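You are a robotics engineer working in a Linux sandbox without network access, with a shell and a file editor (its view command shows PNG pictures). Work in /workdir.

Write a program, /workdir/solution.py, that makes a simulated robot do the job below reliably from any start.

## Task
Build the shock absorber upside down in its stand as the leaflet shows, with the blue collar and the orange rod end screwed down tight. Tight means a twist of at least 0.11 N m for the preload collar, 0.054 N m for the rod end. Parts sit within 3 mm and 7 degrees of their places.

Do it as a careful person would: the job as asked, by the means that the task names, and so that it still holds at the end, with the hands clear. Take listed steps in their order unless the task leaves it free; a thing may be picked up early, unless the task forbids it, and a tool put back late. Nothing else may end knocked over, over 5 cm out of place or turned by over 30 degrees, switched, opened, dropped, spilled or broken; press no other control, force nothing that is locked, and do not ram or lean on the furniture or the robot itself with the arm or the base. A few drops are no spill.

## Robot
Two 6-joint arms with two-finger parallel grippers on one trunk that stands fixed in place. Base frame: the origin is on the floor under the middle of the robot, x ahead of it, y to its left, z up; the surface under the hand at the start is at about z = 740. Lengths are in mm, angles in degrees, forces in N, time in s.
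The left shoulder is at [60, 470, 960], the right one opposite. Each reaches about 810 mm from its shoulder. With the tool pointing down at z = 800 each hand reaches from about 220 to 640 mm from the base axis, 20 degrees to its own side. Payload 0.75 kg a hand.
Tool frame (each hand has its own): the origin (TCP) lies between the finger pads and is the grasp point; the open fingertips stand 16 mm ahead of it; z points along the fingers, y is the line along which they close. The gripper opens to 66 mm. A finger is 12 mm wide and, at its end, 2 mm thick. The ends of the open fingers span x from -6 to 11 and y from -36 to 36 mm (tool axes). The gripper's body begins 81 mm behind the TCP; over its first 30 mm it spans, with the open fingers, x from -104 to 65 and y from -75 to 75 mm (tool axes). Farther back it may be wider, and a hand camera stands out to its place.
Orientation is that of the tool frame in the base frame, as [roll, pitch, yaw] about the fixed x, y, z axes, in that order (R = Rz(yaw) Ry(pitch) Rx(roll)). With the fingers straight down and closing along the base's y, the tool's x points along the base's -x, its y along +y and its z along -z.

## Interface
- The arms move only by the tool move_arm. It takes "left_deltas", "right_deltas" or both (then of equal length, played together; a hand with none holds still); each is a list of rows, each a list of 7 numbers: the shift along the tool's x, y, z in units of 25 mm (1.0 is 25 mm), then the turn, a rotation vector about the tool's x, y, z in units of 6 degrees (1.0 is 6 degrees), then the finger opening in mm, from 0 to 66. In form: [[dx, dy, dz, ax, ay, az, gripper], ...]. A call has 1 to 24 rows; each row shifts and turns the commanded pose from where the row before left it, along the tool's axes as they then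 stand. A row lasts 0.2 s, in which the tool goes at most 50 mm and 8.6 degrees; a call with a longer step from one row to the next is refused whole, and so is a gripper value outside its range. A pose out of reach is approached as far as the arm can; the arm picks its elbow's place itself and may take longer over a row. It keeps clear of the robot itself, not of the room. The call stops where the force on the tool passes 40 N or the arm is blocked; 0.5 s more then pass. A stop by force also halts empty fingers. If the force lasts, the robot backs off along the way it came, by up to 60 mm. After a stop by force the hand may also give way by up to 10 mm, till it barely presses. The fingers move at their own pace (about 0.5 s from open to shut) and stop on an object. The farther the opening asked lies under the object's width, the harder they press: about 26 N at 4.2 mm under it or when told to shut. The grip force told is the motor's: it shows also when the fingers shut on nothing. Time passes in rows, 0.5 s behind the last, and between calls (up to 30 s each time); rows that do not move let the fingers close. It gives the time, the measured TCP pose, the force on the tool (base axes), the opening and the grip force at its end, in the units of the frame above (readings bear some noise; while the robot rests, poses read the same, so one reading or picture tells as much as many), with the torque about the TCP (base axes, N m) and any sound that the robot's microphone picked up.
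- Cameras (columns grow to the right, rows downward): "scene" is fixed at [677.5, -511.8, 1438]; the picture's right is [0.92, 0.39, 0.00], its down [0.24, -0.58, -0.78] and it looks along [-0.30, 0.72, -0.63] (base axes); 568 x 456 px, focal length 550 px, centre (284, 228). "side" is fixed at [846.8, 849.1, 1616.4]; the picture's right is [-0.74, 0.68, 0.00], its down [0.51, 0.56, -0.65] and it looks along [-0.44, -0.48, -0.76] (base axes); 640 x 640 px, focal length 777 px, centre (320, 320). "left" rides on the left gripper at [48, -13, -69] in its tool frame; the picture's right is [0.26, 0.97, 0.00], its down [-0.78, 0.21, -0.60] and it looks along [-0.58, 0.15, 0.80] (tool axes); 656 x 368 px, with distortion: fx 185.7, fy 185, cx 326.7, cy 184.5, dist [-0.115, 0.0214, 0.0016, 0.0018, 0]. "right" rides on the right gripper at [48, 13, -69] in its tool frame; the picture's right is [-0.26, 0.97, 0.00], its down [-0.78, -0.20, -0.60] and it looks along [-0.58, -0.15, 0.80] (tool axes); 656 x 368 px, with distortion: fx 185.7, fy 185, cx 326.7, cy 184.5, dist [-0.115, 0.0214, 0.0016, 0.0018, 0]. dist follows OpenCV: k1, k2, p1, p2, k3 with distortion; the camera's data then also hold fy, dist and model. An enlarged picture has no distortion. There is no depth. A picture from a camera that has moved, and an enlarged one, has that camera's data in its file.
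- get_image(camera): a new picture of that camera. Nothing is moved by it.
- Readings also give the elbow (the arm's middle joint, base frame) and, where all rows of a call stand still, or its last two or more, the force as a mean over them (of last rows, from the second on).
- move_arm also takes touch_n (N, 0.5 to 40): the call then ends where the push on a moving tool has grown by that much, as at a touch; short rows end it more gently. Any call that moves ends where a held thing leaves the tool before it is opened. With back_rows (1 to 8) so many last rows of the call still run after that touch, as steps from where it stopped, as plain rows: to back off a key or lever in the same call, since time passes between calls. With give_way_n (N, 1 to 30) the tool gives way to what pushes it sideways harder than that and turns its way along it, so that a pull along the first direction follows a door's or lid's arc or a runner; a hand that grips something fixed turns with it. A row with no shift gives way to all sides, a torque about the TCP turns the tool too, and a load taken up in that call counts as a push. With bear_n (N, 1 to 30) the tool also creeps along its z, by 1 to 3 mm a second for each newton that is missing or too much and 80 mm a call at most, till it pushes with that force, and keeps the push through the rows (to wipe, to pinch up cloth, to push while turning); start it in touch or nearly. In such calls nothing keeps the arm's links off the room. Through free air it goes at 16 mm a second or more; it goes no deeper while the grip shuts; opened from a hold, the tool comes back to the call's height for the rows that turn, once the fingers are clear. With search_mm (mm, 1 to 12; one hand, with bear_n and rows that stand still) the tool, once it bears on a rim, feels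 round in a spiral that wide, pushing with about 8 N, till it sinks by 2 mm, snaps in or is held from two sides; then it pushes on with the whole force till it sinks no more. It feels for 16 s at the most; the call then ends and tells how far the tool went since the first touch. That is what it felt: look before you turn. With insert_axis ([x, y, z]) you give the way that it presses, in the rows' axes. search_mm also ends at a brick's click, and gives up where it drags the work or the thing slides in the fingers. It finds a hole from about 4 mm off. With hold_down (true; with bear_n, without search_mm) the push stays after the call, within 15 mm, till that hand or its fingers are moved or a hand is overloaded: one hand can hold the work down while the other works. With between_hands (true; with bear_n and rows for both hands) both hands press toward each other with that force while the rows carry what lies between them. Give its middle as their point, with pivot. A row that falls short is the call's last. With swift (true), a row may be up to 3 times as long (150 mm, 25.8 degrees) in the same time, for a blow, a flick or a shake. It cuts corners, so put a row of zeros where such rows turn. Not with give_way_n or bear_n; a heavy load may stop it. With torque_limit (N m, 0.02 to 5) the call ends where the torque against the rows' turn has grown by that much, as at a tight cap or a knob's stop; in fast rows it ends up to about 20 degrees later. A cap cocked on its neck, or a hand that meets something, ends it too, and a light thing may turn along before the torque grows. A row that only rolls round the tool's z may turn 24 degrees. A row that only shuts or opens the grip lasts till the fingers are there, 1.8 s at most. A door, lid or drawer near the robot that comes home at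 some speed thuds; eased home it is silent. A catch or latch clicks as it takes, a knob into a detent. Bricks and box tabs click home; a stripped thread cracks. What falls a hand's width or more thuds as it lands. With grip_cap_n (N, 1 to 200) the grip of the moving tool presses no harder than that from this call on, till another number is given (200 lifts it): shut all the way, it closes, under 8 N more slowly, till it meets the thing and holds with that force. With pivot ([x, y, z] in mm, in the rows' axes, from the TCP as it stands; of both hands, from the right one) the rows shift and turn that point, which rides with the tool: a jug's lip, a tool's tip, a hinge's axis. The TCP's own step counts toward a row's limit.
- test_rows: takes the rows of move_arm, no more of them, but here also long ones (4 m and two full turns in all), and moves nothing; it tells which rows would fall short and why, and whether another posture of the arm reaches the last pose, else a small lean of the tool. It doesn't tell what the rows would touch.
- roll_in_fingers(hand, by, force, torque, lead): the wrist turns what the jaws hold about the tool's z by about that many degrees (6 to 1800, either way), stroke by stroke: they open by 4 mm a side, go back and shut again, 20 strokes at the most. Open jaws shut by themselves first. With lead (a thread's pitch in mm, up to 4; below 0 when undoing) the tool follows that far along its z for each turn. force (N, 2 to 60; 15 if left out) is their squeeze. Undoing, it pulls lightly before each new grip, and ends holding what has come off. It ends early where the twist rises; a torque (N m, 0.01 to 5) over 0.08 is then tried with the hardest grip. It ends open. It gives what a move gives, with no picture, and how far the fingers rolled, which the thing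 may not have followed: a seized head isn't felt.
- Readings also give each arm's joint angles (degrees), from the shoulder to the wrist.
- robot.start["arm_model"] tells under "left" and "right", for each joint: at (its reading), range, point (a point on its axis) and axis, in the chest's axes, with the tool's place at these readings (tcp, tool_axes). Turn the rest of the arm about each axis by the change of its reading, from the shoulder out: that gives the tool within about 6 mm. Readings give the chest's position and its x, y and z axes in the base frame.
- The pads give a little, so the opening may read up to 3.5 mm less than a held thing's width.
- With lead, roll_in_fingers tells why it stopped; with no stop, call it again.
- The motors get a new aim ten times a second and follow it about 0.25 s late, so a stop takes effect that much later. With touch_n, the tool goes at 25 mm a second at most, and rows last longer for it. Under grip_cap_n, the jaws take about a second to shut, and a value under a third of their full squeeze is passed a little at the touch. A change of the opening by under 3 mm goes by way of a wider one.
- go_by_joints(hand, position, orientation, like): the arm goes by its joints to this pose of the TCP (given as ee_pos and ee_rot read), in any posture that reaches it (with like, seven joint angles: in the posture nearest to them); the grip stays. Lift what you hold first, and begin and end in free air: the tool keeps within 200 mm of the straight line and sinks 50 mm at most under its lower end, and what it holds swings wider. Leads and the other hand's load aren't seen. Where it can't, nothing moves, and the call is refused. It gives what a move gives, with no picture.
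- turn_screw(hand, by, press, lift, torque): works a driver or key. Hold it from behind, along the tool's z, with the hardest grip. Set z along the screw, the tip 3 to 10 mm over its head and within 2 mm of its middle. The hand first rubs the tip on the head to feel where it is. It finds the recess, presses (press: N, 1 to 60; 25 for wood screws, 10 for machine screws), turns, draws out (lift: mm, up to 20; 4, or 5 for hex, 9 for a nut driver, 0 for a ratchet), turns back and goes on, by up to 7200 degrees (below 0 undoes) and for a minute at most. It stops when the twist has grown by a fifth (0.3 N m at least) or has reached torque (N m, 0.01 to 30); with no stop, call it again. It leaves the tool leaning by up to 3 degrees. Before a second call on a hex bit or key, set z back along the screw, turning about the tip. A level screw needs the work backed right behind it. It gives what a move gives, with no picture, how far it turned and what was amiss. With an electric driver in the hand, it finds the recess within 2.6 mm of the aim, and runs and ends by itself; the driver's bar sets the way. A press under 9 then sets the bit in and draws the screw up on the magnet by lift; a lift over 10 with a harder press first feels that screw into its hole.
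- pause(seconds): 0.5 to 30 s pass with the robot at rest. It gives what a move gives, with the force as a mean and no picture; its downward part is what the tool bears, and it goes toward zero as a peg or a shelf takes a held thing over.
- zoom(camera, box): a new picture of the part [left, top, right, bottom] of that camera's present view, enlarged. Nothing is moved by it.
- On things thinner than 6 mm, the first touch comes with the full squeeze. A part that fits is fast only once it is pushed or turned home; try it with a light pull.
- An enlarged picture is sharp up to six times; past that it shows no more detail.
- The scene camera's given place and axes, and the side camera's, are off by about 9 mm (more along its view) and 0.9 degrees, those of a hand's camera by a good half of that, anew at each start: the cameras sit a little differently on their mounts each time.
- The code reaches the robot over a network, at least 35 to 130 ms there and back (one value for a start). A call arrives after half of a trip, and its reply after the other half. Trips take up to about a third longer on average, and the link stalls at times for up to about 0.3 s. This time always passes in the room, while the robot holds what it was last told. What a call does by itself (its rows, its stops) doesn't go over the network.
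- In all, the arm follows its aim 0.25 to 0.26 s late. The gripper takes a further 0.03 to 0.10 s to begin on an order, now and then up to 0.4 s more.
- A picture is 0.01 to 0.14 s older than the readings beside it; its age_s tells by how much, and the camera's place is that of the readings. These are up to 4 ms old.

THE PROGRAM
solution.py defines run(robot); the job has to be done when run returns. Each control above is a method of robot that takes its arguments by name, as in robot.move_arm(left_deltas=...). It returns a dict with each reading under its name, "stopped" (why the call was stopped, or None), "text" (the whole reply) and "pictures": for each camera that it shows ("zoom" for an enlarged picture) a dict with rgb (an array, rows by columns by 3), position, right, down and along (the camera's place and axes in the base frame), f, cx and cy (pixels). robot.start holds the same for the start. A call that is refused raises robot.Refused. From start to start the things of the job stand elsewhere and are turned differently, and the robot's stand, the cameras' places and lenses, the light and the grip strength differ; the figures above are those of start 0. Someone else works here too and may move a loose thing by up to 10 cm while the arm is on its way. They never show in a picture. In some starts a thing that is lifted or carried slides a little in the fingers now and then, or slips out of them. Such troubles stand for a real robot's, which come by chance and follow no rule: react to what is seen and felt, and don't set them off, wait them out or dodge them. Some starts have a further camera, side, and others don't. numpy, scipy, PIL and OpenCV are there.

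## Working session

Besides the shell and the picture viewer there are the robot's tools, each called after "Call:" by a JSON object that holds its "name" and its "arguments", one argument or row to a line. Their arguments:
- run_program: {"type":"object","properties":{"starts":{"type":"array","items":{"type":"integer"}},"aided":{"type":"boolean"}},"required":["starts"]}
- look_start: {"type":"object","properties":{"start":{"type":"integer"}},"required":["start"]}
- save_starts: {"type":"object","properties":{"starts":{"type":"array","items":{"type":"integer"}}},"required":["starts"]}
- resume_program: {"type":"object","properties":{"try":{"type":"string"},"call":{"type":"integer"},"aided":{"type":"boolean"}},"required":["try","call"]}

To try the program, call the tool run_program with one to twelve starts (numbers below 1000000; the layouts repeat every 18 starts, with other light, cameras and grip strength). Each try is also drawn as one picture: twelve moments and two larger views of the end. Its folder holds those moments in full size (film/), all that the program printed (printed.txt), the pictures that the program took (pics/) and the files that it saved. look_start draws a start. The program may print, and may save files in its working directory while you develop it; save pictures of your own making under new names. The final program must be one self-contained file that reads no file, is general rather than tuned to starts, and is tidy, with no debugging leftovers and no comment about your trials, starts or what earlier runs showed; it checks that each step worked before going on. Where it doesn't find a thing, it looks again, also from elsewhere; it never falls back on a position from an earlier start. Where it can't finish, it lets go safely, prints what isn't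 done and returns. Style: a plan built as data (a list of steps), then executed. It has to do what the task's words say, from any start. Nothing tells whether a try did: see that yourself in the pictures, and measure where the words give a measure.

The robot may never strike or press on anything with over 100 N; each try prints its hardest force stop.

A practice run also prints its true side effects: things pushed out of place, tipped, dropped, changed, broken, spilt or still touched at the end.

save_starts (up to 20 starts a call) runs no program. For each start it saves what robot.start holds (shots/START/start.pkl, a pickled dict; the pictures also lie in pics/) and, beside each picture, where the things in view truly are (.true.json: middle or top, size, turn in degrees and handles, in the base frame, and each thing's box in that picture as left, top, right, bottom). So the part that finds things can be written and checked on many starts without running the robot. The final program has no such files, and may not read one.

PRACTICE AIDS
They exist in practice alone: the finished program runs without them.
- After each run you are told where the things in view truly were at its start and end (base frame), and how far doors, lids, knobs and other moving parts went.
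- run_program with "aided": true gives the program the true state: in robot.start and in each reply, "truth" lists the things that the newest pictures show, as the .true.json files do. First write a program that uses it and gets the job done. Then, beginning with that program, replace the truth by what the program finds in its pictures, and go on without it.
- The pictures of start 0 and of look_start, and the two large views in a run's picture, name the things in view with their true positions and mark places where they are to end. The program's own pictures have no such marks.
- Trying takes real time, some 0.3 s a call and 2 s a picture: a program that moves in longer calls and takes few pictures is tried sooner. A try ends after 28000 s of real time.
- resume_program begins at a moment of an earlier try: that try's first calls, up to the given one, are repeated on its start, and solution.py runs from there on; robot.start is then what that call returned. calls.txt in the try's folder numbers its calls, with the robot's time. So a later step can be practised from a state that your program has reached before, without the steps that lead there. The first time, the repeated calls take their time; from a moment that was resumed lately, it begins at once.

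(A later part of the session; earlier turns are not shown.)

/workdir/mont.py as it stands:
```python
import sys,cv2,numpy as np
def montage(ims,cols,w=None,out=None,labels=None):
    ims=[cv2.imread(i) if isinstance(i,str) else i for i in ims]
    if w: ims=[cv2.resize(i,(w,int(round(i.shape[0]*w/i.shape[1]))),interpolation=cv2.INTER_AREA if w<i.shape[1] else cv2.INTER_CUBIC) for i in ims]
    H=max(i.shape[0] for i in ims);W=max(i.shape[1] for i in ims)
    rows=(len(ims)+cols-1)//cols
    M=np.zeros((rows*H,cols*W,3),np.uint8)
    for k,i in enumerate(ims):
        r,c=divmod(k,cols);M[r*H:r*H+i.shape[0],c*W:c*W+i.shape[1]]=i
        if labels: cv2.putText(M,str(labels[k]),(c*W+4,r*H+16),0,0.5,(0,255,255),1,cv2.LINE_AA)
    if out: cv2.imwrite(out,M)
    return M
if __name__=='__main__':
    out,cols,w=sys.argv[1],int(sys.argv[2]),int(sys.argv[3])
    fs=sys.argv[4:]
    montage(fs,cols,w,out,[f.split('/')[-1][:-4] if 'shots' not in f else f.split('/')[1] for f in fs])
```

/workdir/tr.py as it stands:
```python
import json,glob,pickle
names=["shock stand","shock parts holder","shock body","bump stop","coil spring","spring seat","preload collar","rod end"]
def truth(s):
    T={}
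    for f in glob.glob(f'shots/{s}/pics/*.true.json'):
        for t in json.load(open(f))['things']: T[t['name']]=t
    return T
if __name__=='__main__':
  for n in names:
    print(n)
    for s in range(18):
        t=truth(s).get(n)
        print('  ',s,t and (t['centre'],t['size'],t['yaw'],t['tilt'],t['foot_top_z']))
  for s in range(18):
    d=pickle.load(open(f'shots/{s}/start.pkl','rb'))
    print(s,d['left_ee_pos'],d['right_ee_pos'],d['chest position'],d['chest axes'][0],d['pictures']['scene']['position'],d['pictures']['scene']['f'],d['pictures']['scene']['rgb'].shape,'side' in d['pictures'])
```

View /workdir/v/a.jpg

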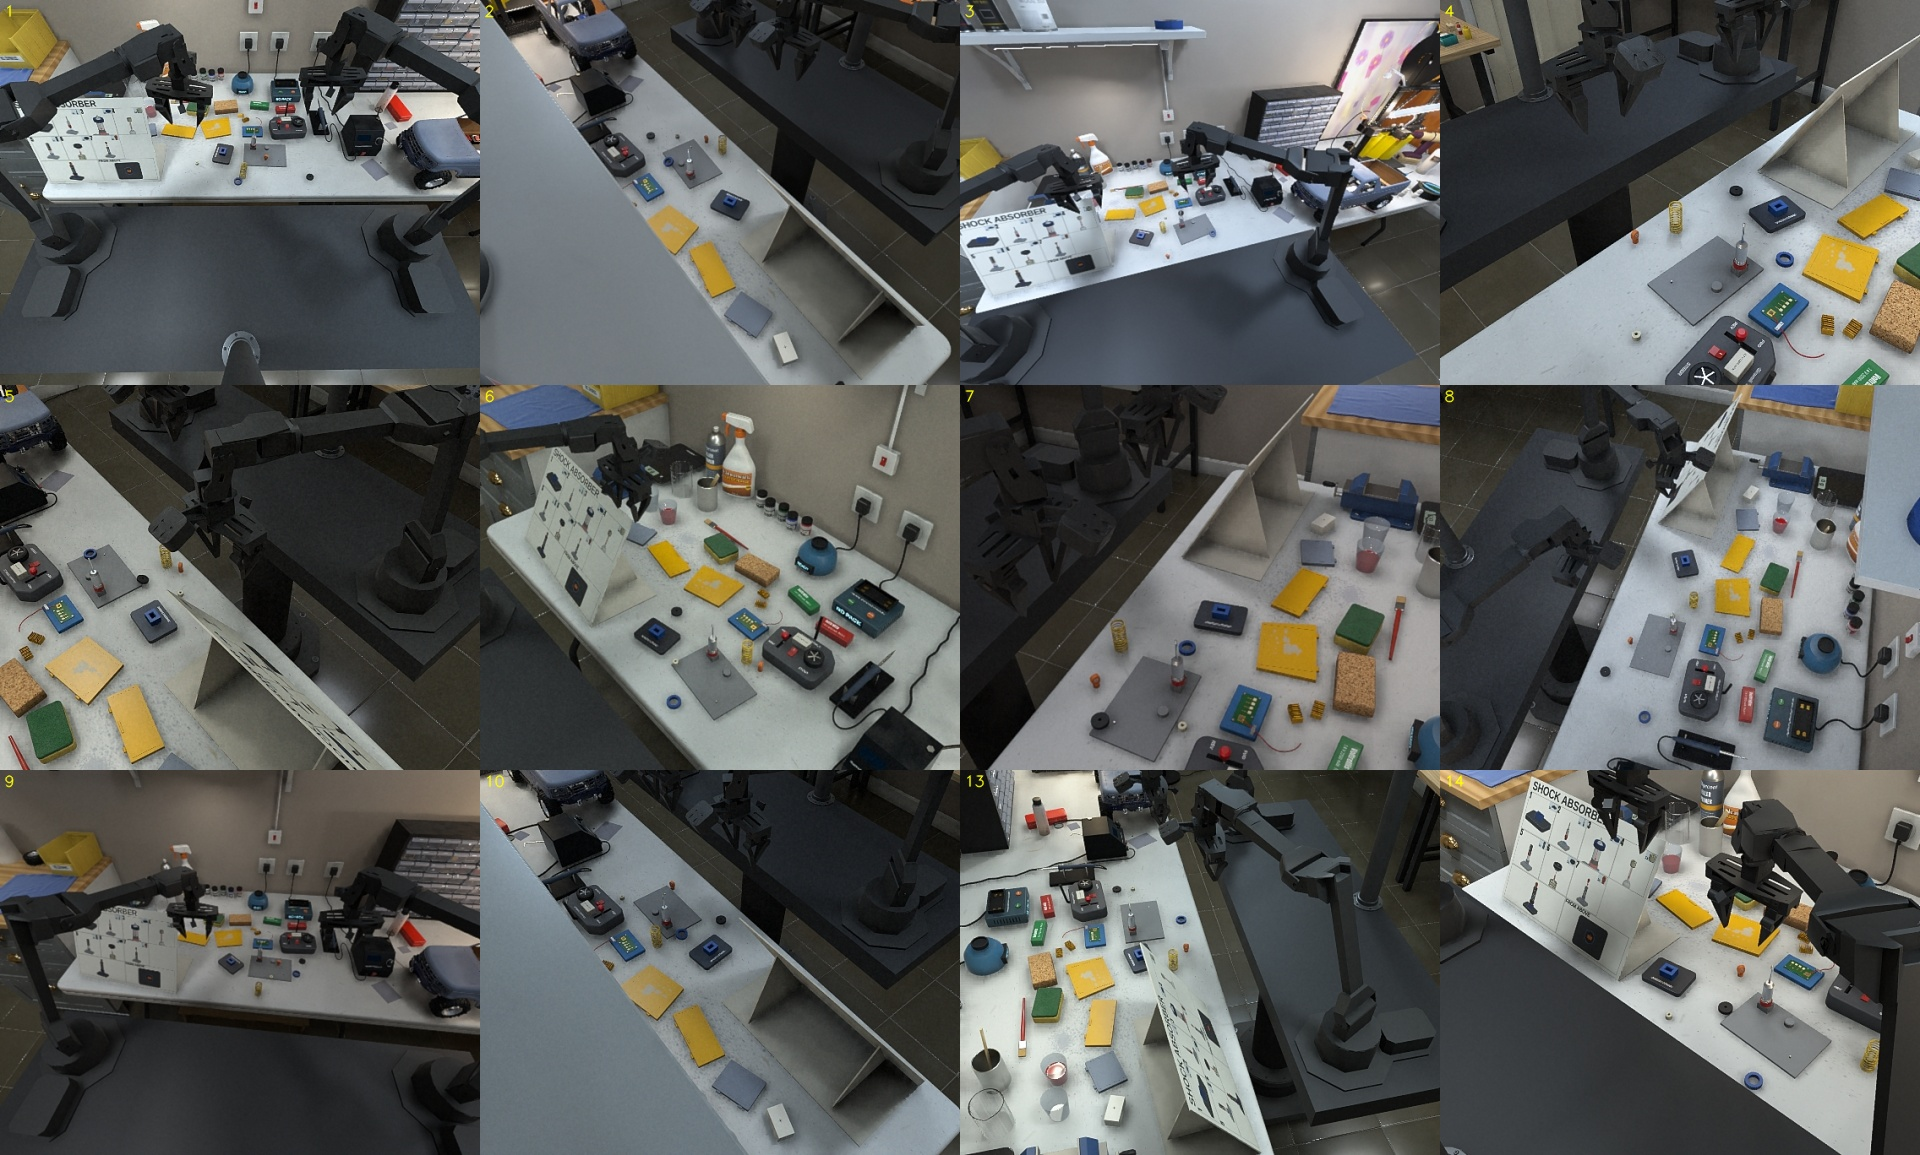

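View /workdir/v/b.jpg

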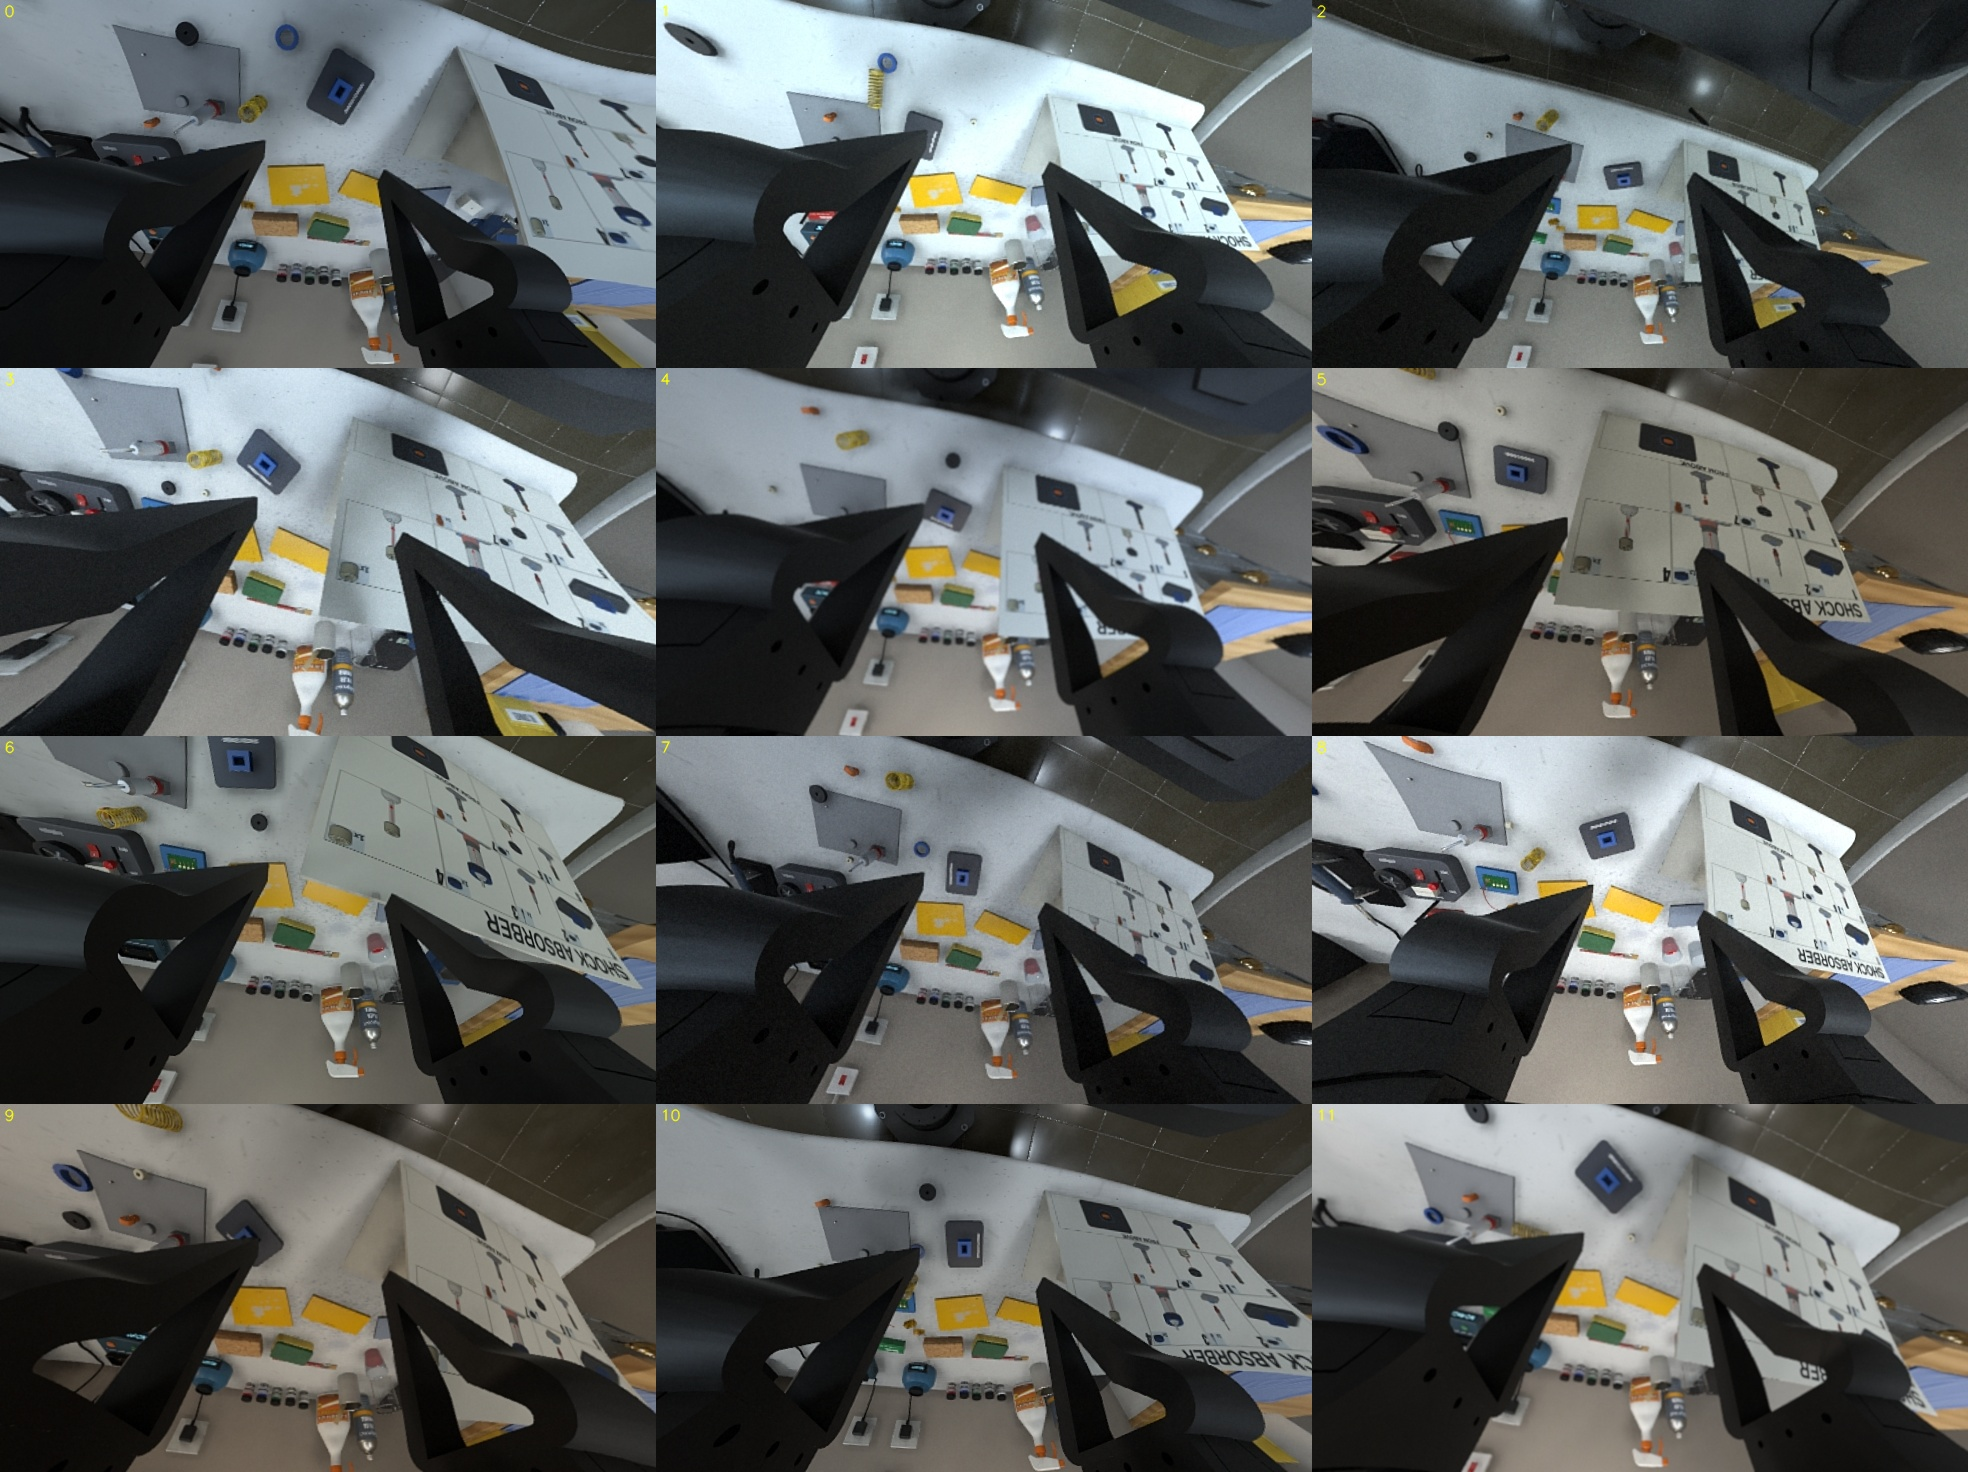

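```bash
cd /workdir; cat > solution.py <<'E'
import numpy as np, time
def run(robot):
    print([a for a in dir(robot) if not a.startswith('_')])
    t=time.time()
    for box in ([60,0,170,90],[140,30,270,140],[50,70,170,190],[110,100,250,250],[230,205,310,275],[360,225,415,305],[320,220,375,295],[335,340,410,395],[480,300,540,365],[250,270,300,310]):
        r=robot.zoom(camera='scene',box=box)
        p=r['pictures']['zoom']; print({k:(v.shape if k=='rgb' else v) for k,v in p.items()}, r.get('time_s'),time.time()-t)
    print(r['text']); print(r.keys())
    r=robot.zoom(camera='left',box=[200,50,456,300])
    p=r['pictures']['zoom']; print({k:(v.shape if k=='rgb' else v) for k,v in p.items()})
    r=robot.get_image(camera='left')
    print(r['text']); print(r.keys(),time.time()-t)
    r=robot.move_arm(left_deltas=[[0,0,0,0,0,0,30]])
    print(r['text']); print(r.keys(),r['pictures'].keys(),time.time()-t)
E
python3 - <<'E'
import pickle,numpy as np
from scipy.spatial.transform import Rotation as Ro
np.set_printoptions(precision=2,suppress=True,linewidth=200)
for s in range(18):
    d=pickle.load(open(f'/workdir/shots/{s}/start.pkl','rb'))
    for h in ('left','right'):
        R=Ro.from_euler('xyz',d[h+'_ee_rot'],degrees=True).as_matrix();p=d['pictures'][h]
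        print(s,h[0],R.T@(p['position']-d[h+'_ee_pos']),R.T@p['along'],R.T@p['right'],p['f'],p['rgb'].shape,p.get('dist')[:2],d['arm_model'][h]['point'][1])
E
```

```text
0 l [ 47.39 -12.53 -69.74] [-0.58  0.15  0.8 ] [0.26 0.97 0.  ] 185.7 (368, 656, 3) [-0.12  0.02] [60.0, 470.0, 0.0]
0 r [ 46.39  12.   -70.37] [-0.58 -0.15  0.8 ] [-0.26  0.97  0.  ] 185.7 (368, 656, 3) [-0.12  0.02] [60.0, -470.0, 0.0]
1 l [ 48.06 -12.4  -69.36] [-0.58  0.15  0.8 ] [ 0.26  0.97 -0.  ] 185.7 (368, 656, 3) [-0.12  0.02] [60.0, 470.0, 0.0]
1 r [ 48.21  13.75 -70.05] [-0.58 -0.15  0.8 ] [-0.26  0.97 -0.  ] 185.7 (368, 656, 3) [-0.12  0.02] [60.0, -470.0, 0.0]
2 l [ 48.06 -12.31 -69.64] [-0.58  0.15  0.8 ] [0.26 0.97 0.  ] 185.7 (368, 656, 3) [-0.12  0.02] [60.0, 470.0, 0.0]
2 r [ 48.64  13.89 -70.06] [-0.58 -0.15  0.8 ] [-0.26  0.97  0.  ] 185.7 (368, 656, 3) [-0.12  0.02] [60.0, -470.0, 0.0]
3 l [ 47.51 -12.56 -69.64] [-0.57  0.15  0.8 ] [ 0.26  0.97 -0.  ] 185.7 (368, 656, 3) [-0.12  0.02] [60.0, 470.0, 0.0]
3 r [ 46.67  11.4  -70.14] [-0.57 -0.15  0.8 ] [-0.26  0.97 -0.  ] 185.7 (368, 656, 3) [-0.12  0.02] [60.0, -470.0, 0.0]
4 l [ 48.31 -12.33 -69.55] [-0.58  0.15  0.8 ] [0.25 0.97 0.  ] 185.7 (368, 656, 3) [-0.12  0.02] [60.0, 470.0, 0.0]
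4 r [ 48.16  13.71 -70.26] [-0.58 -0.15  0.8 ] [-0.26  0.97  0.  ] 185.7 (368, 656, 3) [-0.12  0.02] [60.0, -470.0, 0.0]
5 l [ 47.41 -12.8  -69.6 ] [-0.58  0.15  0.8 ] [0.26 0.97 0.  ] 185.7 (368, 656, 3) [-0.12  0.02] [60.0, 470.0, 0.0]
5 r [ 47.27  11.59 -69.86] [-0.58 -0.15  0.8 ] [-0.26  0.97 -0.  ] 185.7 (368, 656, 3) [-0.12  0.02] [60.0, -470.0, 0.0]
6 l [ 48.15 -12.72 -69.6 ] [-0.58  0.15  0.8 ] [0.26 0.97 0.  ] 185.7 (368, 656, 3) [-0.12  0.02] [60.0, 470.0, 0.0]
6 r [ 49.02  13.1  -69.72] [-0.58 -0.15  0.8 ] [-0.26  0.97 -0.  ] 185.7 (368, 656, 3) [-0.12  0.02] [60.0, -470.0, 0.0]
7 l [ 48.18 -12.96 -69.51] [-0.58  0.15  0.8 ] [0.26 0.97 0.  ] 185.7 (368, 656, 3) [-0.12  0.02] [60.0, 470.0, 0.0]
7 r [ 48.58  14.19 -70.1 ] [-0.58 -0.15  0.8 ] [-0.26  0.97  0.  ] 185.7 (368, 656, 3) [-0.12  0.02] [60.0, -470.0, 0.0]
8 l [ 47.27 -12.41 -68.28] [-0.58  0.15  0.8 ] [ 0.25  0.97 -0.  ] 185.7 (368, 656, 3) [-0.12  0.02] [60.0, 470.0, 0.0]
8 r [ 48.62  13.22 -70.3 ] [-0.58 -0.15  0.8 ] [-0.26  0.97 -0.  ] 185.7 (368, 656, 3) [-0.12  0.02] [60.0, -470.0, 0.0]
9 l [ 47.4  -13.04 -69.47] [-0.58  0.15  0.8 ] [0.25 0.97 0.  ] 185.7 (368, 656, 3) [-0.12  0.02] [60.0, 470.0, 0.0]
9 r [ 47.92  11.13 -70.24] [-0.58 -0.15  0.8 ] [-0.26  0.97 -0.  ] 185.7 (368, 656, 3) [-0.12  0.02] [60.0, -470.0, 0.0]
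10 l [ 47.66 -12.98 -69.38] [-0.58  0.15  0.8 ] [ 0.26  0.97 -0.  ] 185.7 (368, 656, 3) [-0.12  0.02] [60.0, 470.0, 0.0]
10 r [ 48.95  11.65 -70.17] [-0.58 -0.15  0.8 ] [-0.26  0.97  0.  ] 185.7 (368, 656, 3) [-0.12  0.02] [60.0, -470.0, 0.0]
11 l [ 48.01 -12.63 -69.85] [-0.58  0.15  0.8 ] [0.26 0.97 0.  ] 185.7 (368, 656, 3) [-0.12  0.02] [60.0, 470.0, 0.0]
11 r [ 48.06  14.39 -70.18] [-0.58 -0.15  0.8 ] [-0.26  0.97 -0.  ] 185.7 (368, 656, 3) [-0.12  0.02] [60.0, -470.0, 0.0]
12 l [ 47.75 -12.71 -69.61] [-0.58  0.15  0.8 ] [0.26 0.97 0.  ] 185.7 (368, 656, 3) [-0.12  0.02] [60.0, 470.0, 0.0]
12 r [ 49.19  11.8  -70.05] [-0.58 -0.15  0.8 ] [-0.26  0.97 -0.  ] 185.7 (368, 656, 3) [-0.12  0.02] [60.0, -470.0, 0.0]
13 l [ 47.76 -12.77 -69.6 ] [-0.58  0.15  0.8 ] [ 0.26  0.97 -0.  ] 185.7 (368, 656, 3) [-0.12  0.02] [60.0, 470.0, 0.0]
13 r [ 47.22  10.97 -70.31] [-0.58 -0.15  0.8 ] [-0.25  0.97 -0.  ] 185.7 (368, 656, 3) [-0.12  0.02] [60.0, -470.0, 0.0]
14 l [ 48.   -12.64 -69.15] [-0.58  0.15  0.8 ] [ 0.26  0.97 -0.  ] 185.7 (368, 656, 3) [-0.12  0.02] [60.0, 470.0, 0.0]
14 r [ 47.66  13.69 -70.08] [-0.58 -0.15  0.8 ] [-0.25  0.97 -0.  ] 185.7 (368, 656, 3) [-0.12  0.02] [60.0, -470.0, 0.0]
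15 l [ 47.8  -12.84 -69.56] [-0.58  0.15  0.8 ] [ 0.26  0.97 -0.  ] 185.7 (368, 656, 3) [-0.12  0.02] [60.0, 470.0, 0.0]
15 r [ 47.47  11.41 -70.03] [-0.58 -0.15  0.8 ] [-0.26  0.97 -0.  ] 185.7 (368, 656, 3) [-0.12  0.02] [60.0, -470.0, 0.0]
16 l [ 47.84 -12.3  -69.45] [-0.58  0.15  0.8 ] [0.25 0.97 0.  ] 185.7 (368, 656, 3) [-0.12  0.02] [60.0, 470.0, 0.0]
16 r [ 46.47  13.1  -70.26] [-0.57 -0.15  0.8 ] [-0.26  0.97  0.  ] 185.7 (368, 656, 3) [-0.12  0.02] [60.0, -470.0, 0.0]
17 l [ 48.11 -12.38 -69.51] [-0.58  0.15  0.8 ] [0.26 0.97 0.  ] 185.7 (368, 656, 3) [-0.12  0.02] [60.0, 470.0, 0.0]
17 r [ 47.48  13.57 -69.83] [-0.58 -0.15  0.8 ] [-0.26  0.97  0.  ] 185.7 (368, 656, 3) [-0.12  0.02] [60.0, -470.0, 0.0]
```

Call:
{"name": "run_program", "arguments": {
  "starts": [14]
}}

```text
start 14: the program ran to its end; ended at 3 s after 13 calls; force stops 0; side effects: none; picture: runs/002_start14/film.png
truly, at the start (base frame, mm): shock stand middle [341.0, 84.0, 755.0], turned -82.0 degrees; shock body middle [403.0, -114.0, 804.0], turned -94.0 degrees; bump stop middle [263.0, 14.0, 745.0], turned 31.0 degrees; coil spring middle [412.0, -330.0, 772.0], turned -99.0 degrees; spring seat middle [350.0, -57.0, 746.0], turned -142.0 degrees; preload collar middle [251.0, -195.0, 744.0], turned -1.0 degrees; rod end middle [450.0, -20.0, 753.0], turned 143.0 degrees; shock parts holder middle [367.0, -162.0, 751.0], turned -94.0 degrees; throttle lever middle [540.0, -221.0, 796.0], slid to -0.0 (shut -22.0, open 22.0); lamp board jig middle [535.0, -110.0, 749.0], turned -90.0 degrees; leaflet middle [366.0, 366.0, 873.0], turned -91.0 degrees; transmitter power switch middle [528.0, -258.0, 780.0], turned to -12.0 degrees (shut -12.0, open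 12.0); transmitter battery middle [563.0, -255.0, 786.0], turned -86.0 degrees; radio transmitter middle [557.0, -264.0, 788.0], turned -86.0 degrees; spare hood middle [561.0, 50.0, 744.0], turned -77.0 degrees; steering wheel middle [546.0, -305.0, 789.0], turned to -0.0 degrees (shut -35.0, open 35.0)
truly, at the end (base frame, mm): shock stand middle [341.0, 84.0, 755.0], turned -82.0 degrees; shock body middle [403.0, -114.0, 804.0], turned -94.0 degrees; bump stop middle [263.0, 14.0, 745.0], turned 31.0 degrees; coil spring middle [412.0, -330.0, 772.0], turned -99.0 degrees; spring seat middle [350.0, -57.0, 746.0], turned -142.0 degrees; preload collar middle [251.0, -195.0, 744.0], turned -1.0 degrees; rod end middle [450.0, -20.0, 753.0], turned 143.0 degrees; shock parts holder middle [367.0, -162.0, 751.0], turned -94.0 degrees; throttle lever middle [540.0, -221.0, 796.0], slid to -0.0 (shut -22.0, open 22.0); lamp board jig middle [535.0, -110.0, 749.0], turned -90.0 degrees; leaflet middle [366.0, 366.0, 873.0], turned -91.0 degrees; transmitter power switch middle [528.0, -258.0, 780.0], turned to -12.0 degrees (shut -12.0, open 12.0); transmitter battery middle [563.0, -255.0, 786.0], turned -86.0 degrees; radio transmitter middle [557.0, -264.0, 788.0], turned -86.0 degrees; spare hood middle [561.0, 50.0, 744.0], turned -77.0 degrees; steering wheel middle [546.0, -305.0, 789.0], turned to -0.0 degrees (shut -35.0, open 35.0)
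truly, parts that move: throttle lever slides from -22 (shut) to 22 (open) mm: -0 at the start, -0 to -0 on the way, -0 at the end; transmitter power switch turns from -12 (shut) to 12 (open) degrees: -12 at the start, -12 to -12 on the way, -12 at the end; steering wheel turns from -35 (shut) to 35 (open) degrees: -0 at the start, -0 to -0 on the way, -0 at the end
ay([ 0.5502,  0.4795, -0.6837]), 'f': 4744.1, 'cx': -386.2, 'cy': -828.5, 'age_s': 0.083, 'rgb': (456, 568, 3)} None 9.973925828933716
{'position': array([-224. , -438.3, 1526.3]), 'right': array([ 0.657 , -0.7539,  0.    ]), 'down': array([-0.5154, -0.4492, -0.7298]), 'along': array([ 0.5502,  0.4795, -0.6837]), 'f': 4394.6, 'cx': -1301.5, 'cy': -505.1, 'age_s': 0.09, 'rgb': (456, 568, 3)} None 11.364101886749268
{'position': array([-224. , -438.3, 1526.3]), 'right': array([ 0.657 , -0.7539,  0.    ]), 'down': array([-0.5154, -0.4492, -0.7298]), 'along': array([ 0.5502,  0.4795, -0.6837]), 'f': 7116.2, 'cx': 386.2, 'cy': -476.3, 'age_s': 0.084, 'rgb': (456, 568, 3)} None 12.651057958602905
11.36 times; it has an f, cx and cy of its own
dict_keys(['stopped', 'text', '11.36 times; it has an f, cx and cy of its own', 'pictures'])
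{'position': array([ 270.8,  139.8, 1129. ]), 'right': array([-0.2527,  0.9674,  0.0153]), 'down': array([0.7836, 0.1953, 0.5898]), 'along': array([ 0.5676,  0.1611, -0.8074]), 'f': 245.8, 'cx': 327.2, 'cy': 203.2, 'age_s': 0.1, 'rgb': (373, 656, 3)}
taken
dict_keys(['stopped', 'text', 'taken', 'pictures']) 15.885129451751709
time_s: 2.8
left_ee_pos: [318.0, 153.0, 1059.4]
left_ee_rot: [179.3, -0.7, 179.8]
left_contact_force: [-0.7, 0.6, -1.2]
left_mean force: [-0.26, -0.02, -0.26]
left_ft_torque: [-0.11, -0.07, 0.0]
left_finger_gap: 30.1
left_grasp_force: 0.0
left_joint angles: [50.8, 10.3, 0.0, 76.9, 0.2, 93.7, 50.5]
left_elbow: [131.0, 383.0, 1244.1]
right_ee_pos: [337.5, -98.4, 983.7]
right_ee_rot: [-179.3, -0.7, -179.7]
right_contact_force: [-1.9, -2.4, 0.2]
right_mean force: [-1.88, -2.09, -1.49]
right_ft_torque: [0.1, -0.13, -0.02]
right_finger_gap: 66.1
right_grasp_force: 0.1
right_joint angles: [53.2, 22.3, 0.0, 73.7, 0.2, 85.0, 52.9]
right_elbow: [160.9, -335.0, 1215.1]
left joints allow a turn about the tool's z of: [220.0, -120.0]
chest position: [-0.1, 0.1, 959.9]
chest axes: [[1.0, 0.0, 0.0], [0.0, 1.0, 0.0], [0.0, 0.0, 1.0]]
dict_keys(['stopped', 'text', 'time_s', 'left_ee_pos', 'left_ee_rot', 'left_contact_force', 'left_mean force', 'left_ft_torque', 'left_finger_gap', 'left_grasp_force', 'left_joint angles', 'left_elbow', 'right_ee_pos', 'right_ee_rot', 'right_contact_force', 'right_mean force', 'right_ft_torque', 'right_finger_gap', 'right_grasp_force', 'right_joint angles', 'right_elbow', "left joints allow a turn about the tool's z of", 'chest position', 'chest axes', 'pictures']) dict_keys([]) 17.28300452232361
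```

```bash
cd /workdir; ls -R runs | head -50; head -c 1200 runs/002_start14/printed.txt; cat runs/002_start14/calls.txt; python3 mont.py v/a.jpg 2 568 $(ls runs/002_start14/pics/*zoom*.png | head -4);  python3 mont.py v/b.jpg 3 568 $(ls runs/002_start14/pics/*zoom*.png | tail -7 | head -6)
```

```text
runs:
002_start14

runs/002_start14:
calls.txt
film
film.png
pics
printed.txt
solution.py

runs/002_start14/film:
00_0s.png
01_0s.png
02_0s.png
03_0s.png
04_0s.png
05_0s.png
06_3s.png
07_3s.png
08_3s.png
09_3s.png
10_3s.png
11_3s.png

runs/002_start14/pics:
000_left.json
000_left.png
000_right.json
000_right.png
000_scene.json
000_scene.png
000_side.json
000_side.png
001_zoom.json
001_zoom.png
002_zoom.json
002_zoom.png
003_zoom.json
003_zoom.png
004_zoom.json
004_zoom.png
005_zoom.json
005_zoom.png
006_zoom.json
006_zoom.png
007_zoom.json
007_zoom.png
008_zoom.json
008_zoom.png
['Refused', 'start']
{'position': array([-224. , -438.3, 1526.3]), 'right': array([ 0.657 , -0.7539,  0.    ]), 'down': array([-0.5154, -0.4492, -0.7298]), 'along': array([ 0.5502,  0.4795, -0.6837]), 'f': 3173.9, 'cx': 1140.3, 'cy': 1155.2, 'age_s': 0.095, 'rgb': (456, 568, 3)} None 1.46748685836792
{'position': array([-224. , -438.3, 1526.3]), 'right': array([ 0.657 , -0.7539,  0.    ]), 'down': array([-0.5154, -0.4492, -0.7298]), 'along': array([ 0.5502,  0.4795, -0.6837]), 'f': 2596.8, 'cx': 611.5, 'cy': 820.8, 'age_s': 0.089, 'rgb': (456, 568, 3)} None 2.8607704639434814
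{'position': array([-224. , -438.3, 1526.3]), 'right': array([ 0.657 , -0.7539,  0.    ]), 'down': array([-0.5154, -0.4492, -0.7298]), 'along': array([ 0.5502,  0.4795, -0.6837]), 'f': 2380.4, 'cx': 945.2, 'cy': 600.4, 'age_s': 0.083, 'rgb': (456, 568, 3)} None 4.018145322799683
{'position': array([-224. , -438.3, 1526.3]), 'right': array([ 0.657 , -0.7539,  0.    ]), 'down': array([-0.5154, -0.4492, -0.7298]), 'along': array([ 0.5502,  0.4795, -0.6837]), 'f': 1904.3, 'cx': 600.2, 'cy': 389.1, 'age_s': 0.1, 'rgb': (456, 568, 3)} None 5.327027082443237
{'position': array([-224. , -438.3, 1526.3]), 'right': arra1 0.1 s zoom
2 0.3 s zoom
3 0.4 s zoom
4 0.6 s zoom
5 0.7 s zoom
6 0.9 s zoom
7 1.0 s zoom
8 1.2 s zoom
9 1.3 s zoom
10 1.5 s zoom
11 1.6 s zoom
12 1.7 s get_image
13 2.8 s move_arm
```

View /workdir/v/a.jpg

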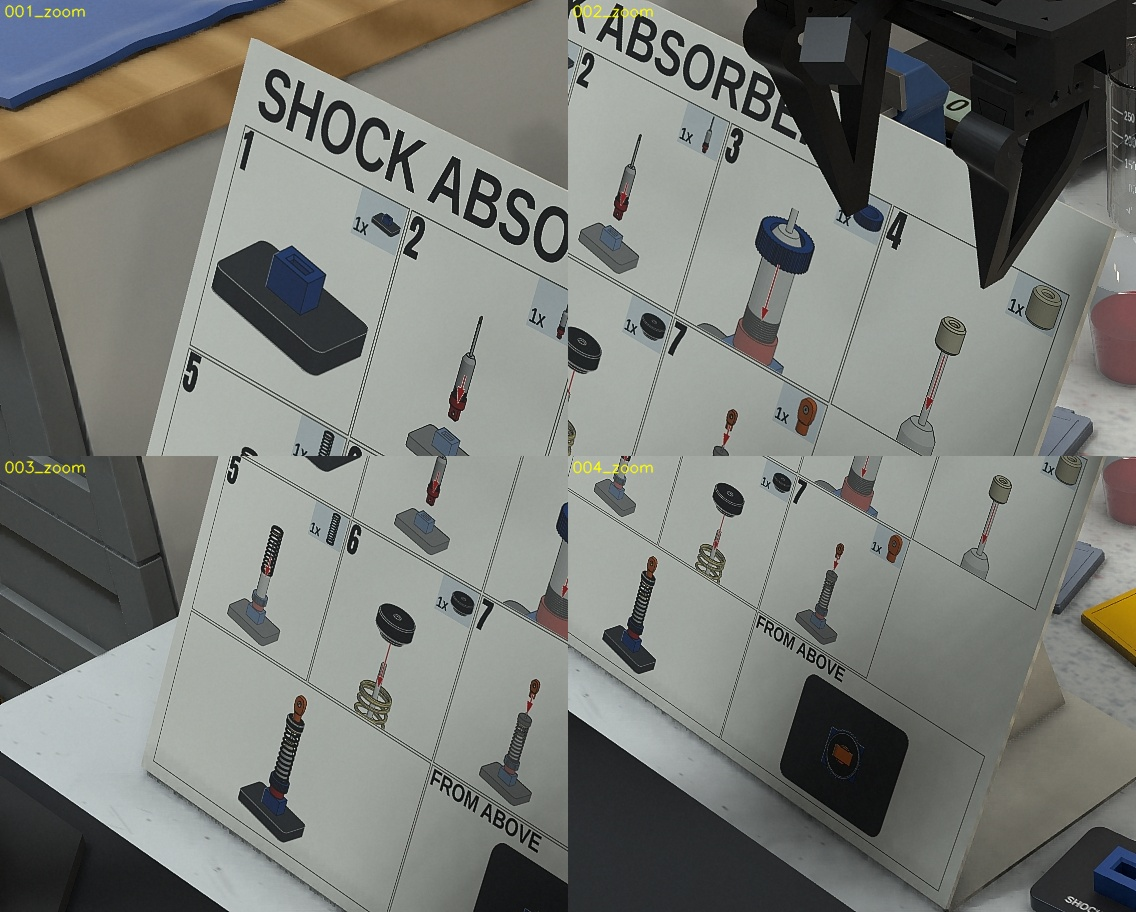

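View /workdir/v/b.jpg

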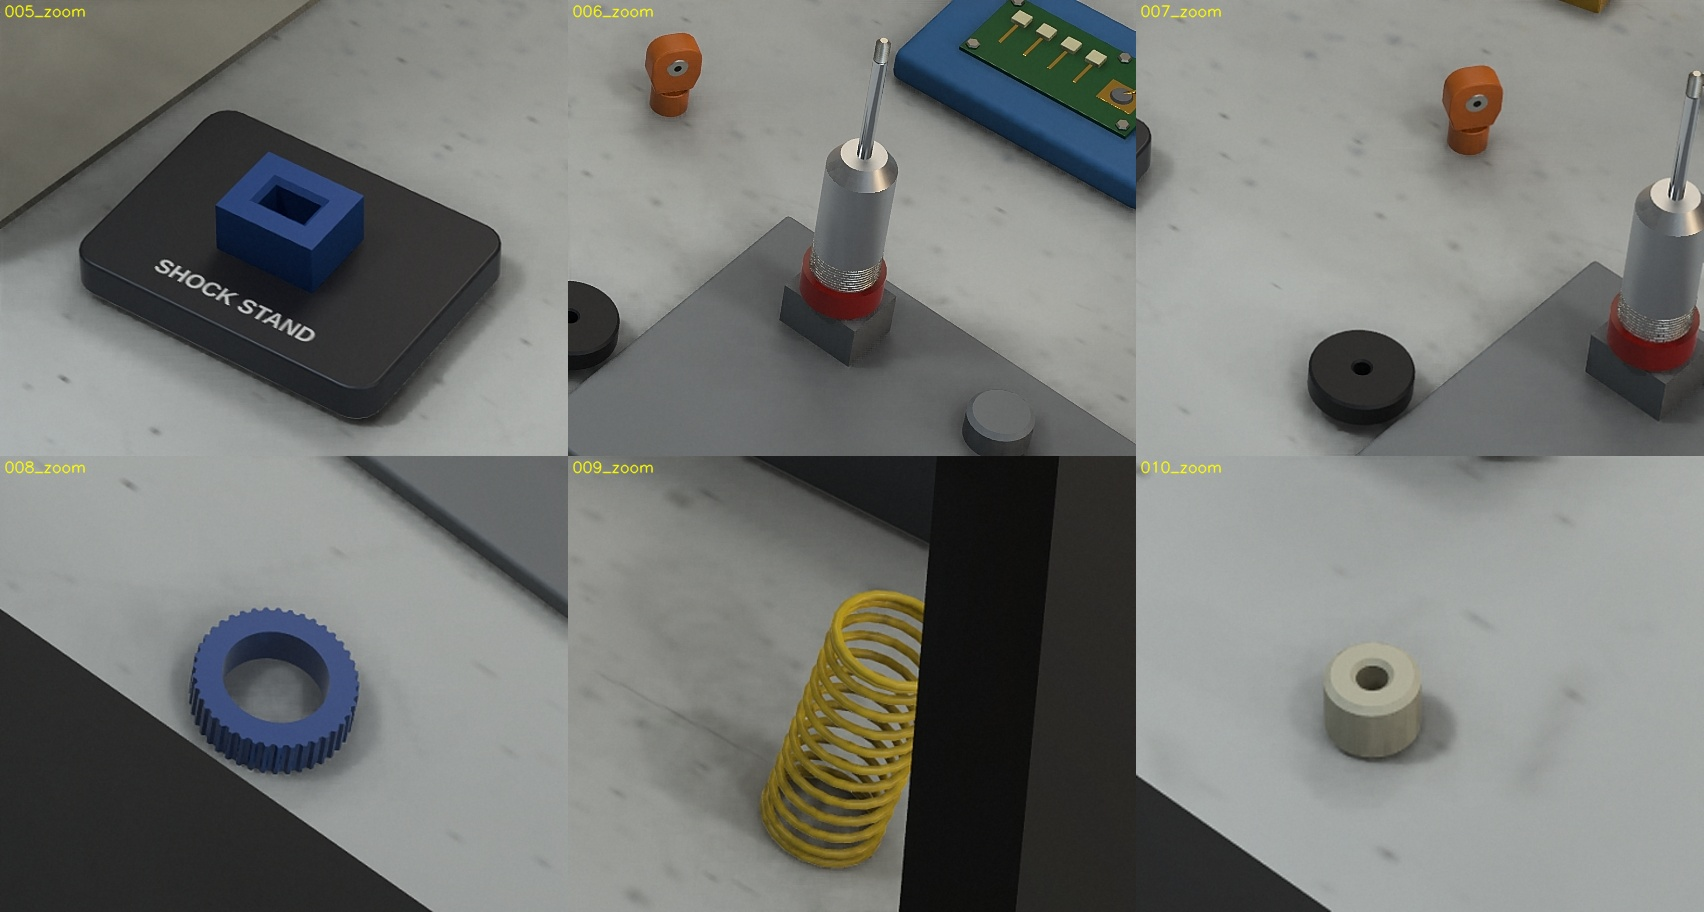

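Call:
{"name": "save_starts", "arguments": {
  "starts": [18,19,26,29,31,36,1001,500003]
}}

```text
shots/18: start.pkl, pics/000_scene.true.json, pics/000_right.true.json, pics/000_left.true.json, pics/000_side.true.json
shots/19: start.pkl, pics/000_scene.true.json, pics/000_right.true.json, pics/000_left.true.json, pics/000_side.true.json
shots/26: start.pkl, pics/000_scene.true.json, pics/000_right.true.json, pics/000_left.true.json, pics/000_side.true.json
shots/29: start.pkl, pics/000_scene.true.json, pics/000_right.true.json, pics/000_left.true.json, pics/000_side.true.json
shots/31: start.pkl, pics/000_scene.true.json, pics/000_right.true.json, pics/000_left.true.json, pics/000_side.true.json
shots/36: start.pkl, pics/000_scene.true.json, pics/000_right.true.json, pics/000_left.true.json, pics/000_side.true.json
shots/1001: start.pkl, pics/000_scene.true.json, pics/000_right.true.json, pics/000_left.true.json, pics/000_side.true.json
shots/500003: start.pkl, pics/000_scene.true.json, pics/000_right.true.json, pics/000_left.true.json, pics/000_side.true.json
```

```bash
cd /workdir; python3 - <<'E' | sed 's/\.0\b//g'
from tr import *
import numpy as np
for s in (0,18,36,1,19,8,26,11,29,1001,500003,500003%18):
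    T=truth(s); print(s,s%18,[(T[n]['centre'][:2],T[n]['tilt']) for n in names if n in T], pickle.load(open(f'shots/{s}/start.pkl','rb'))['pictures']['scene']['position'])
for s in range(18):
    T=truth(s)
    def d(n): 
        c=np.array(T[n]['centre'][:2]); return '%d/%d'%(np.linalg.norm(c-[60,470]),np.linalg.norm(c-[60,-470]))
    L=T.get('leaflet')
    print(s,[d(n) for n in names if n!='shock parts holder'],L and (L['centre'],L['size'],L['yaw']),T['radio transmitter']['centre'][:2], T['shock stand']['centre'][:2])
print(set(k for s in range(18) for k in truth(s)))
E
```

```text
0 0 [([352, 237], 0), ([381, -5], 0), ([413, 45], 0), ([320, -178], 0), ([398, 115], 0), ([316, 12], 27), ([299, 150], 0), ([458, -77], 0)] [ 677.5 -511.8 1438. ]
18 0 [([352, 237], 0), ([381, -5], 0), ([413, 45], 0), ([320, -178], 0), ([398, 115], 0), ([316, 12], 27), ([299, 150], 0), ([458, -77], 0)] [ 667.4 -540.9 1393.8]
36 0 [([352, 237], 0), ([381, -5], 0), ([413, 45], 0), ([320, -178], 0), ([398, 115], 0), ([316, 12], 27), ([299, 150], 0), ([458, -77], 0)] [ 675.5 -307.9 1663. ]
1 1 [([459, 65], 0), ([456, -108], 0), ([491, -60], 0), ([413, 170], 0), ([371, -17], 90), ([342, -277], 0), ([326, 4], 0), ([430, -110], 0)] [-1.3470e+02 -4.0000e-01  1.4778e+03]
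19 1 [([459, 65], 0), ([456, -108], 0), ([491, -60], 0), ([413, 170], 0), ([371, -17], 90), ([342, -277], 0), ([326, 4], 0), ([430, -110], 0)] [ 855.9  163.  1700.8]
8 8 [([436, 225], 0), ([439, -66], 0), ([471, -16], 0), ([452, 33], 90), ([502, 88], 0), ([323, -188], 0), ([468, -276], 0), ([360, -82], 0)] [ 652.7 -575.7 1973.4]
26 8 [([436, 225], 0), ([439, -66], 0), ([471, -16], 0), ([452, 33], 90), ([502, 88], 0), ([323, -188], 0), ([468, -276], 0), ([360, -82], 0)] [ 841.8 -343.5 1646.4]
11 11 [([363, 130], 0), ([448, -124], 0), ([483, -77], 0), ([453, 190], 0), ([491, 0], 90), ([315, -82], 0), ([501, -205], 4), ([444, -109], 0)] [-119.8   11.6 1496.2]
29 11 [([363, 130], 0), ([448, -125], 0), ([483, -77], 0), ([453, 190], 0), ([491, 0], 90), ([315, -82], 0), ([501, -205], 4), ([444, -109], 0)] [ 900.5 -422.  1411.6]
1001 11 [([363, 130], 0), ([448, -124], 0), ([483, -77], 0), ([453, 190], 0), ([491, 0], 90), ([315, -82], 0), ([501, -205], 4), ([444, -109], 0)] [-138.5   -9.9 1475. ]
500003 17 [([346, 226], 0), ([341, -64], 0), ([366, -10], 0), ([239, 42], 0), ([270, -205], 0), ([323, 75], 0), ([232, -50], 0), ([398, 92], 0)] [-145.8    7.2 1469. ]
17 17 [([346, 226], 0), ([341, -64], 0), ([366, -10], 0), ([239, 42], 0), ([270, -205], 0), ([323, 75], 0), ([232, -50], 0), ([398, 93], 0)] [-121.1   -2.9 1493.3]
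0 ['373/764', '552/624', '698/390', '490/675', '524/545', '399/664', '676/559'] None [557, -114] [352, 237]
1 ['568/667', '683/594', '463/730', '577/549', '798/341', '536/543', '687/516'] None [607, -214] [459, 65]Traceback (most recent call last):
  File "<stdin>", line 10, in <module>
KeyError: 'radio transmitter'
```

```bash
cd /workdir; python3 - <<'E' | sed 's/\.0\b//g'
from tr import *
import numpy as np,os
A={}
for s in map(int,os.listdir('shots')): A.setdefault(s%18,{}).update(truth(s))
print(names)
for s in range(18):
    T=A[s]
    def d(n): 
        c=np.array(T[n]['centre'][:2]); return '%d/%d'%(np.linalg.norm(c-[60,470]),np.linalg.norm(c-[60,-470]))
    L=T.get('leaflet')
    print(s,*[d(n) for n in names if n!='shock parts holder'],L and (L['centre'],L['size'],L['yaw']),T.get('spare hood',{}).get('centre'), T['shock stand']['centre'][:2])
print(set(k for s in range(18) for k in A[s]))
E
```

```text
['shock stand', 'shock parts holder', 'shock body', 'bump stop', 'coil spring', 'spring seat', 'preload collar', 'rod end']
0 373/764 552/624 698/390 490/675 524/545 399/664 676/559 None [561, 201, 744] [352, 237]
1 568/667 683/594 463/730 577/549 798/341 536/543 687/516 None [611, 100, 744] [459, 65]
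2 508/780 630/674 723/510 562/563 807/535 709/628 626/517 None None [482, 187]
3 474/664 636/514 622/614 561/584 689/561 722/364 497/517 ([360, 445, 873], [420, 193, 265], -89) None [375, 115]
4 513/715 665/605 825/448 572/508 438/664 636/692 630/424 ([423, 438, 873], [420, 193, 265], -90) None [447, 132]
5 540/743 680/662 491/668 554/566 591/621 751/550 513/591 ([447, 486, 873], [420, 193, 265], -87) [661, 151, 744] [487, 139]
6 423/755 557/668 474/664 637/658 477/823 498/565 669/633 None None [393, 208]
7 475/805 587/650 664/626 466/614 629/510 509/708 548/534 None [611, 200, 744] [467, 225]
8 448/790 636/612 587/637 584/711 708/385 850/451 628/490 ([408, 565, 873], [420, 193, 265], -93) [611, 151, 744] [436, 225]
9 564/736 666/667 647/568 563/558 813/566 751/524 715/600 ([449, 505, 873], [420, 193, 265], -96) [661, 151, 744] [502, 119]
10 430/800 550/693 705/595 569/757 407/695 507/729 581/540 None [611, 250, 744] [425, 242]
11 455/672 691/577 482/768 637/637 608/464 806/514 694/527 ([407, 448, 873], [420, 193, 265], -96) [611, 100, 744] [363, 130]
12 488/763 607/650 501/586 555/513 631/518 468/655 587/717 ([392, 552, 873], [420, 193, 265], -88) None [455, 183]
13 612/628 705/553 874/419 518/618 902/465 655/428 541/543 None [611, 50, 744] [465, 11]
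14 477/621 677/494 499/524 874/378 601/504 691/334 626/595 ([366, 366, 873], [420, 193, 265], -91) [561, 50, 744] [341, 84]
15 504/678 689/571 627/449 656/657 717/398 535/521 564/561 None [611, 101, 744] [413, 109]
16 469/677 624/624 607/511 717/569 786/496 869/469 696/406 None None [381, 127]
17 375/752 569/552 463/542 706/338 474/605 547/453 507/655 ([286, 510, 873], [420, 193, 265], -91) [511, 151, 744] [346, 226]
{'spring seat', 'soldering iron', 'truck body shell', 'tie rod', 'transmitter battery', 'battery pack', 'spare hood', 'shock stand', 'lamp lead', 'nylon mount block', 'shock parts holder', 'iron cord', 'leaflet', 'transmitter power switch', 'right tow shackle', 'rod end', 'lamp board jig', 'right front truck wheel', 'coil spring', 'shock body', 'preload collar', 'spare tailgate', 'left front truck wheel', 'print support scrap', 'left steering knuckle', 'soldering station switch', 'bump stop', 'radio transmitter', 'left tow shackle', 'steering wheel', 'model truck', 'sponge', 'temperature dial', 'throttle lever', 'roof hatch'}
```

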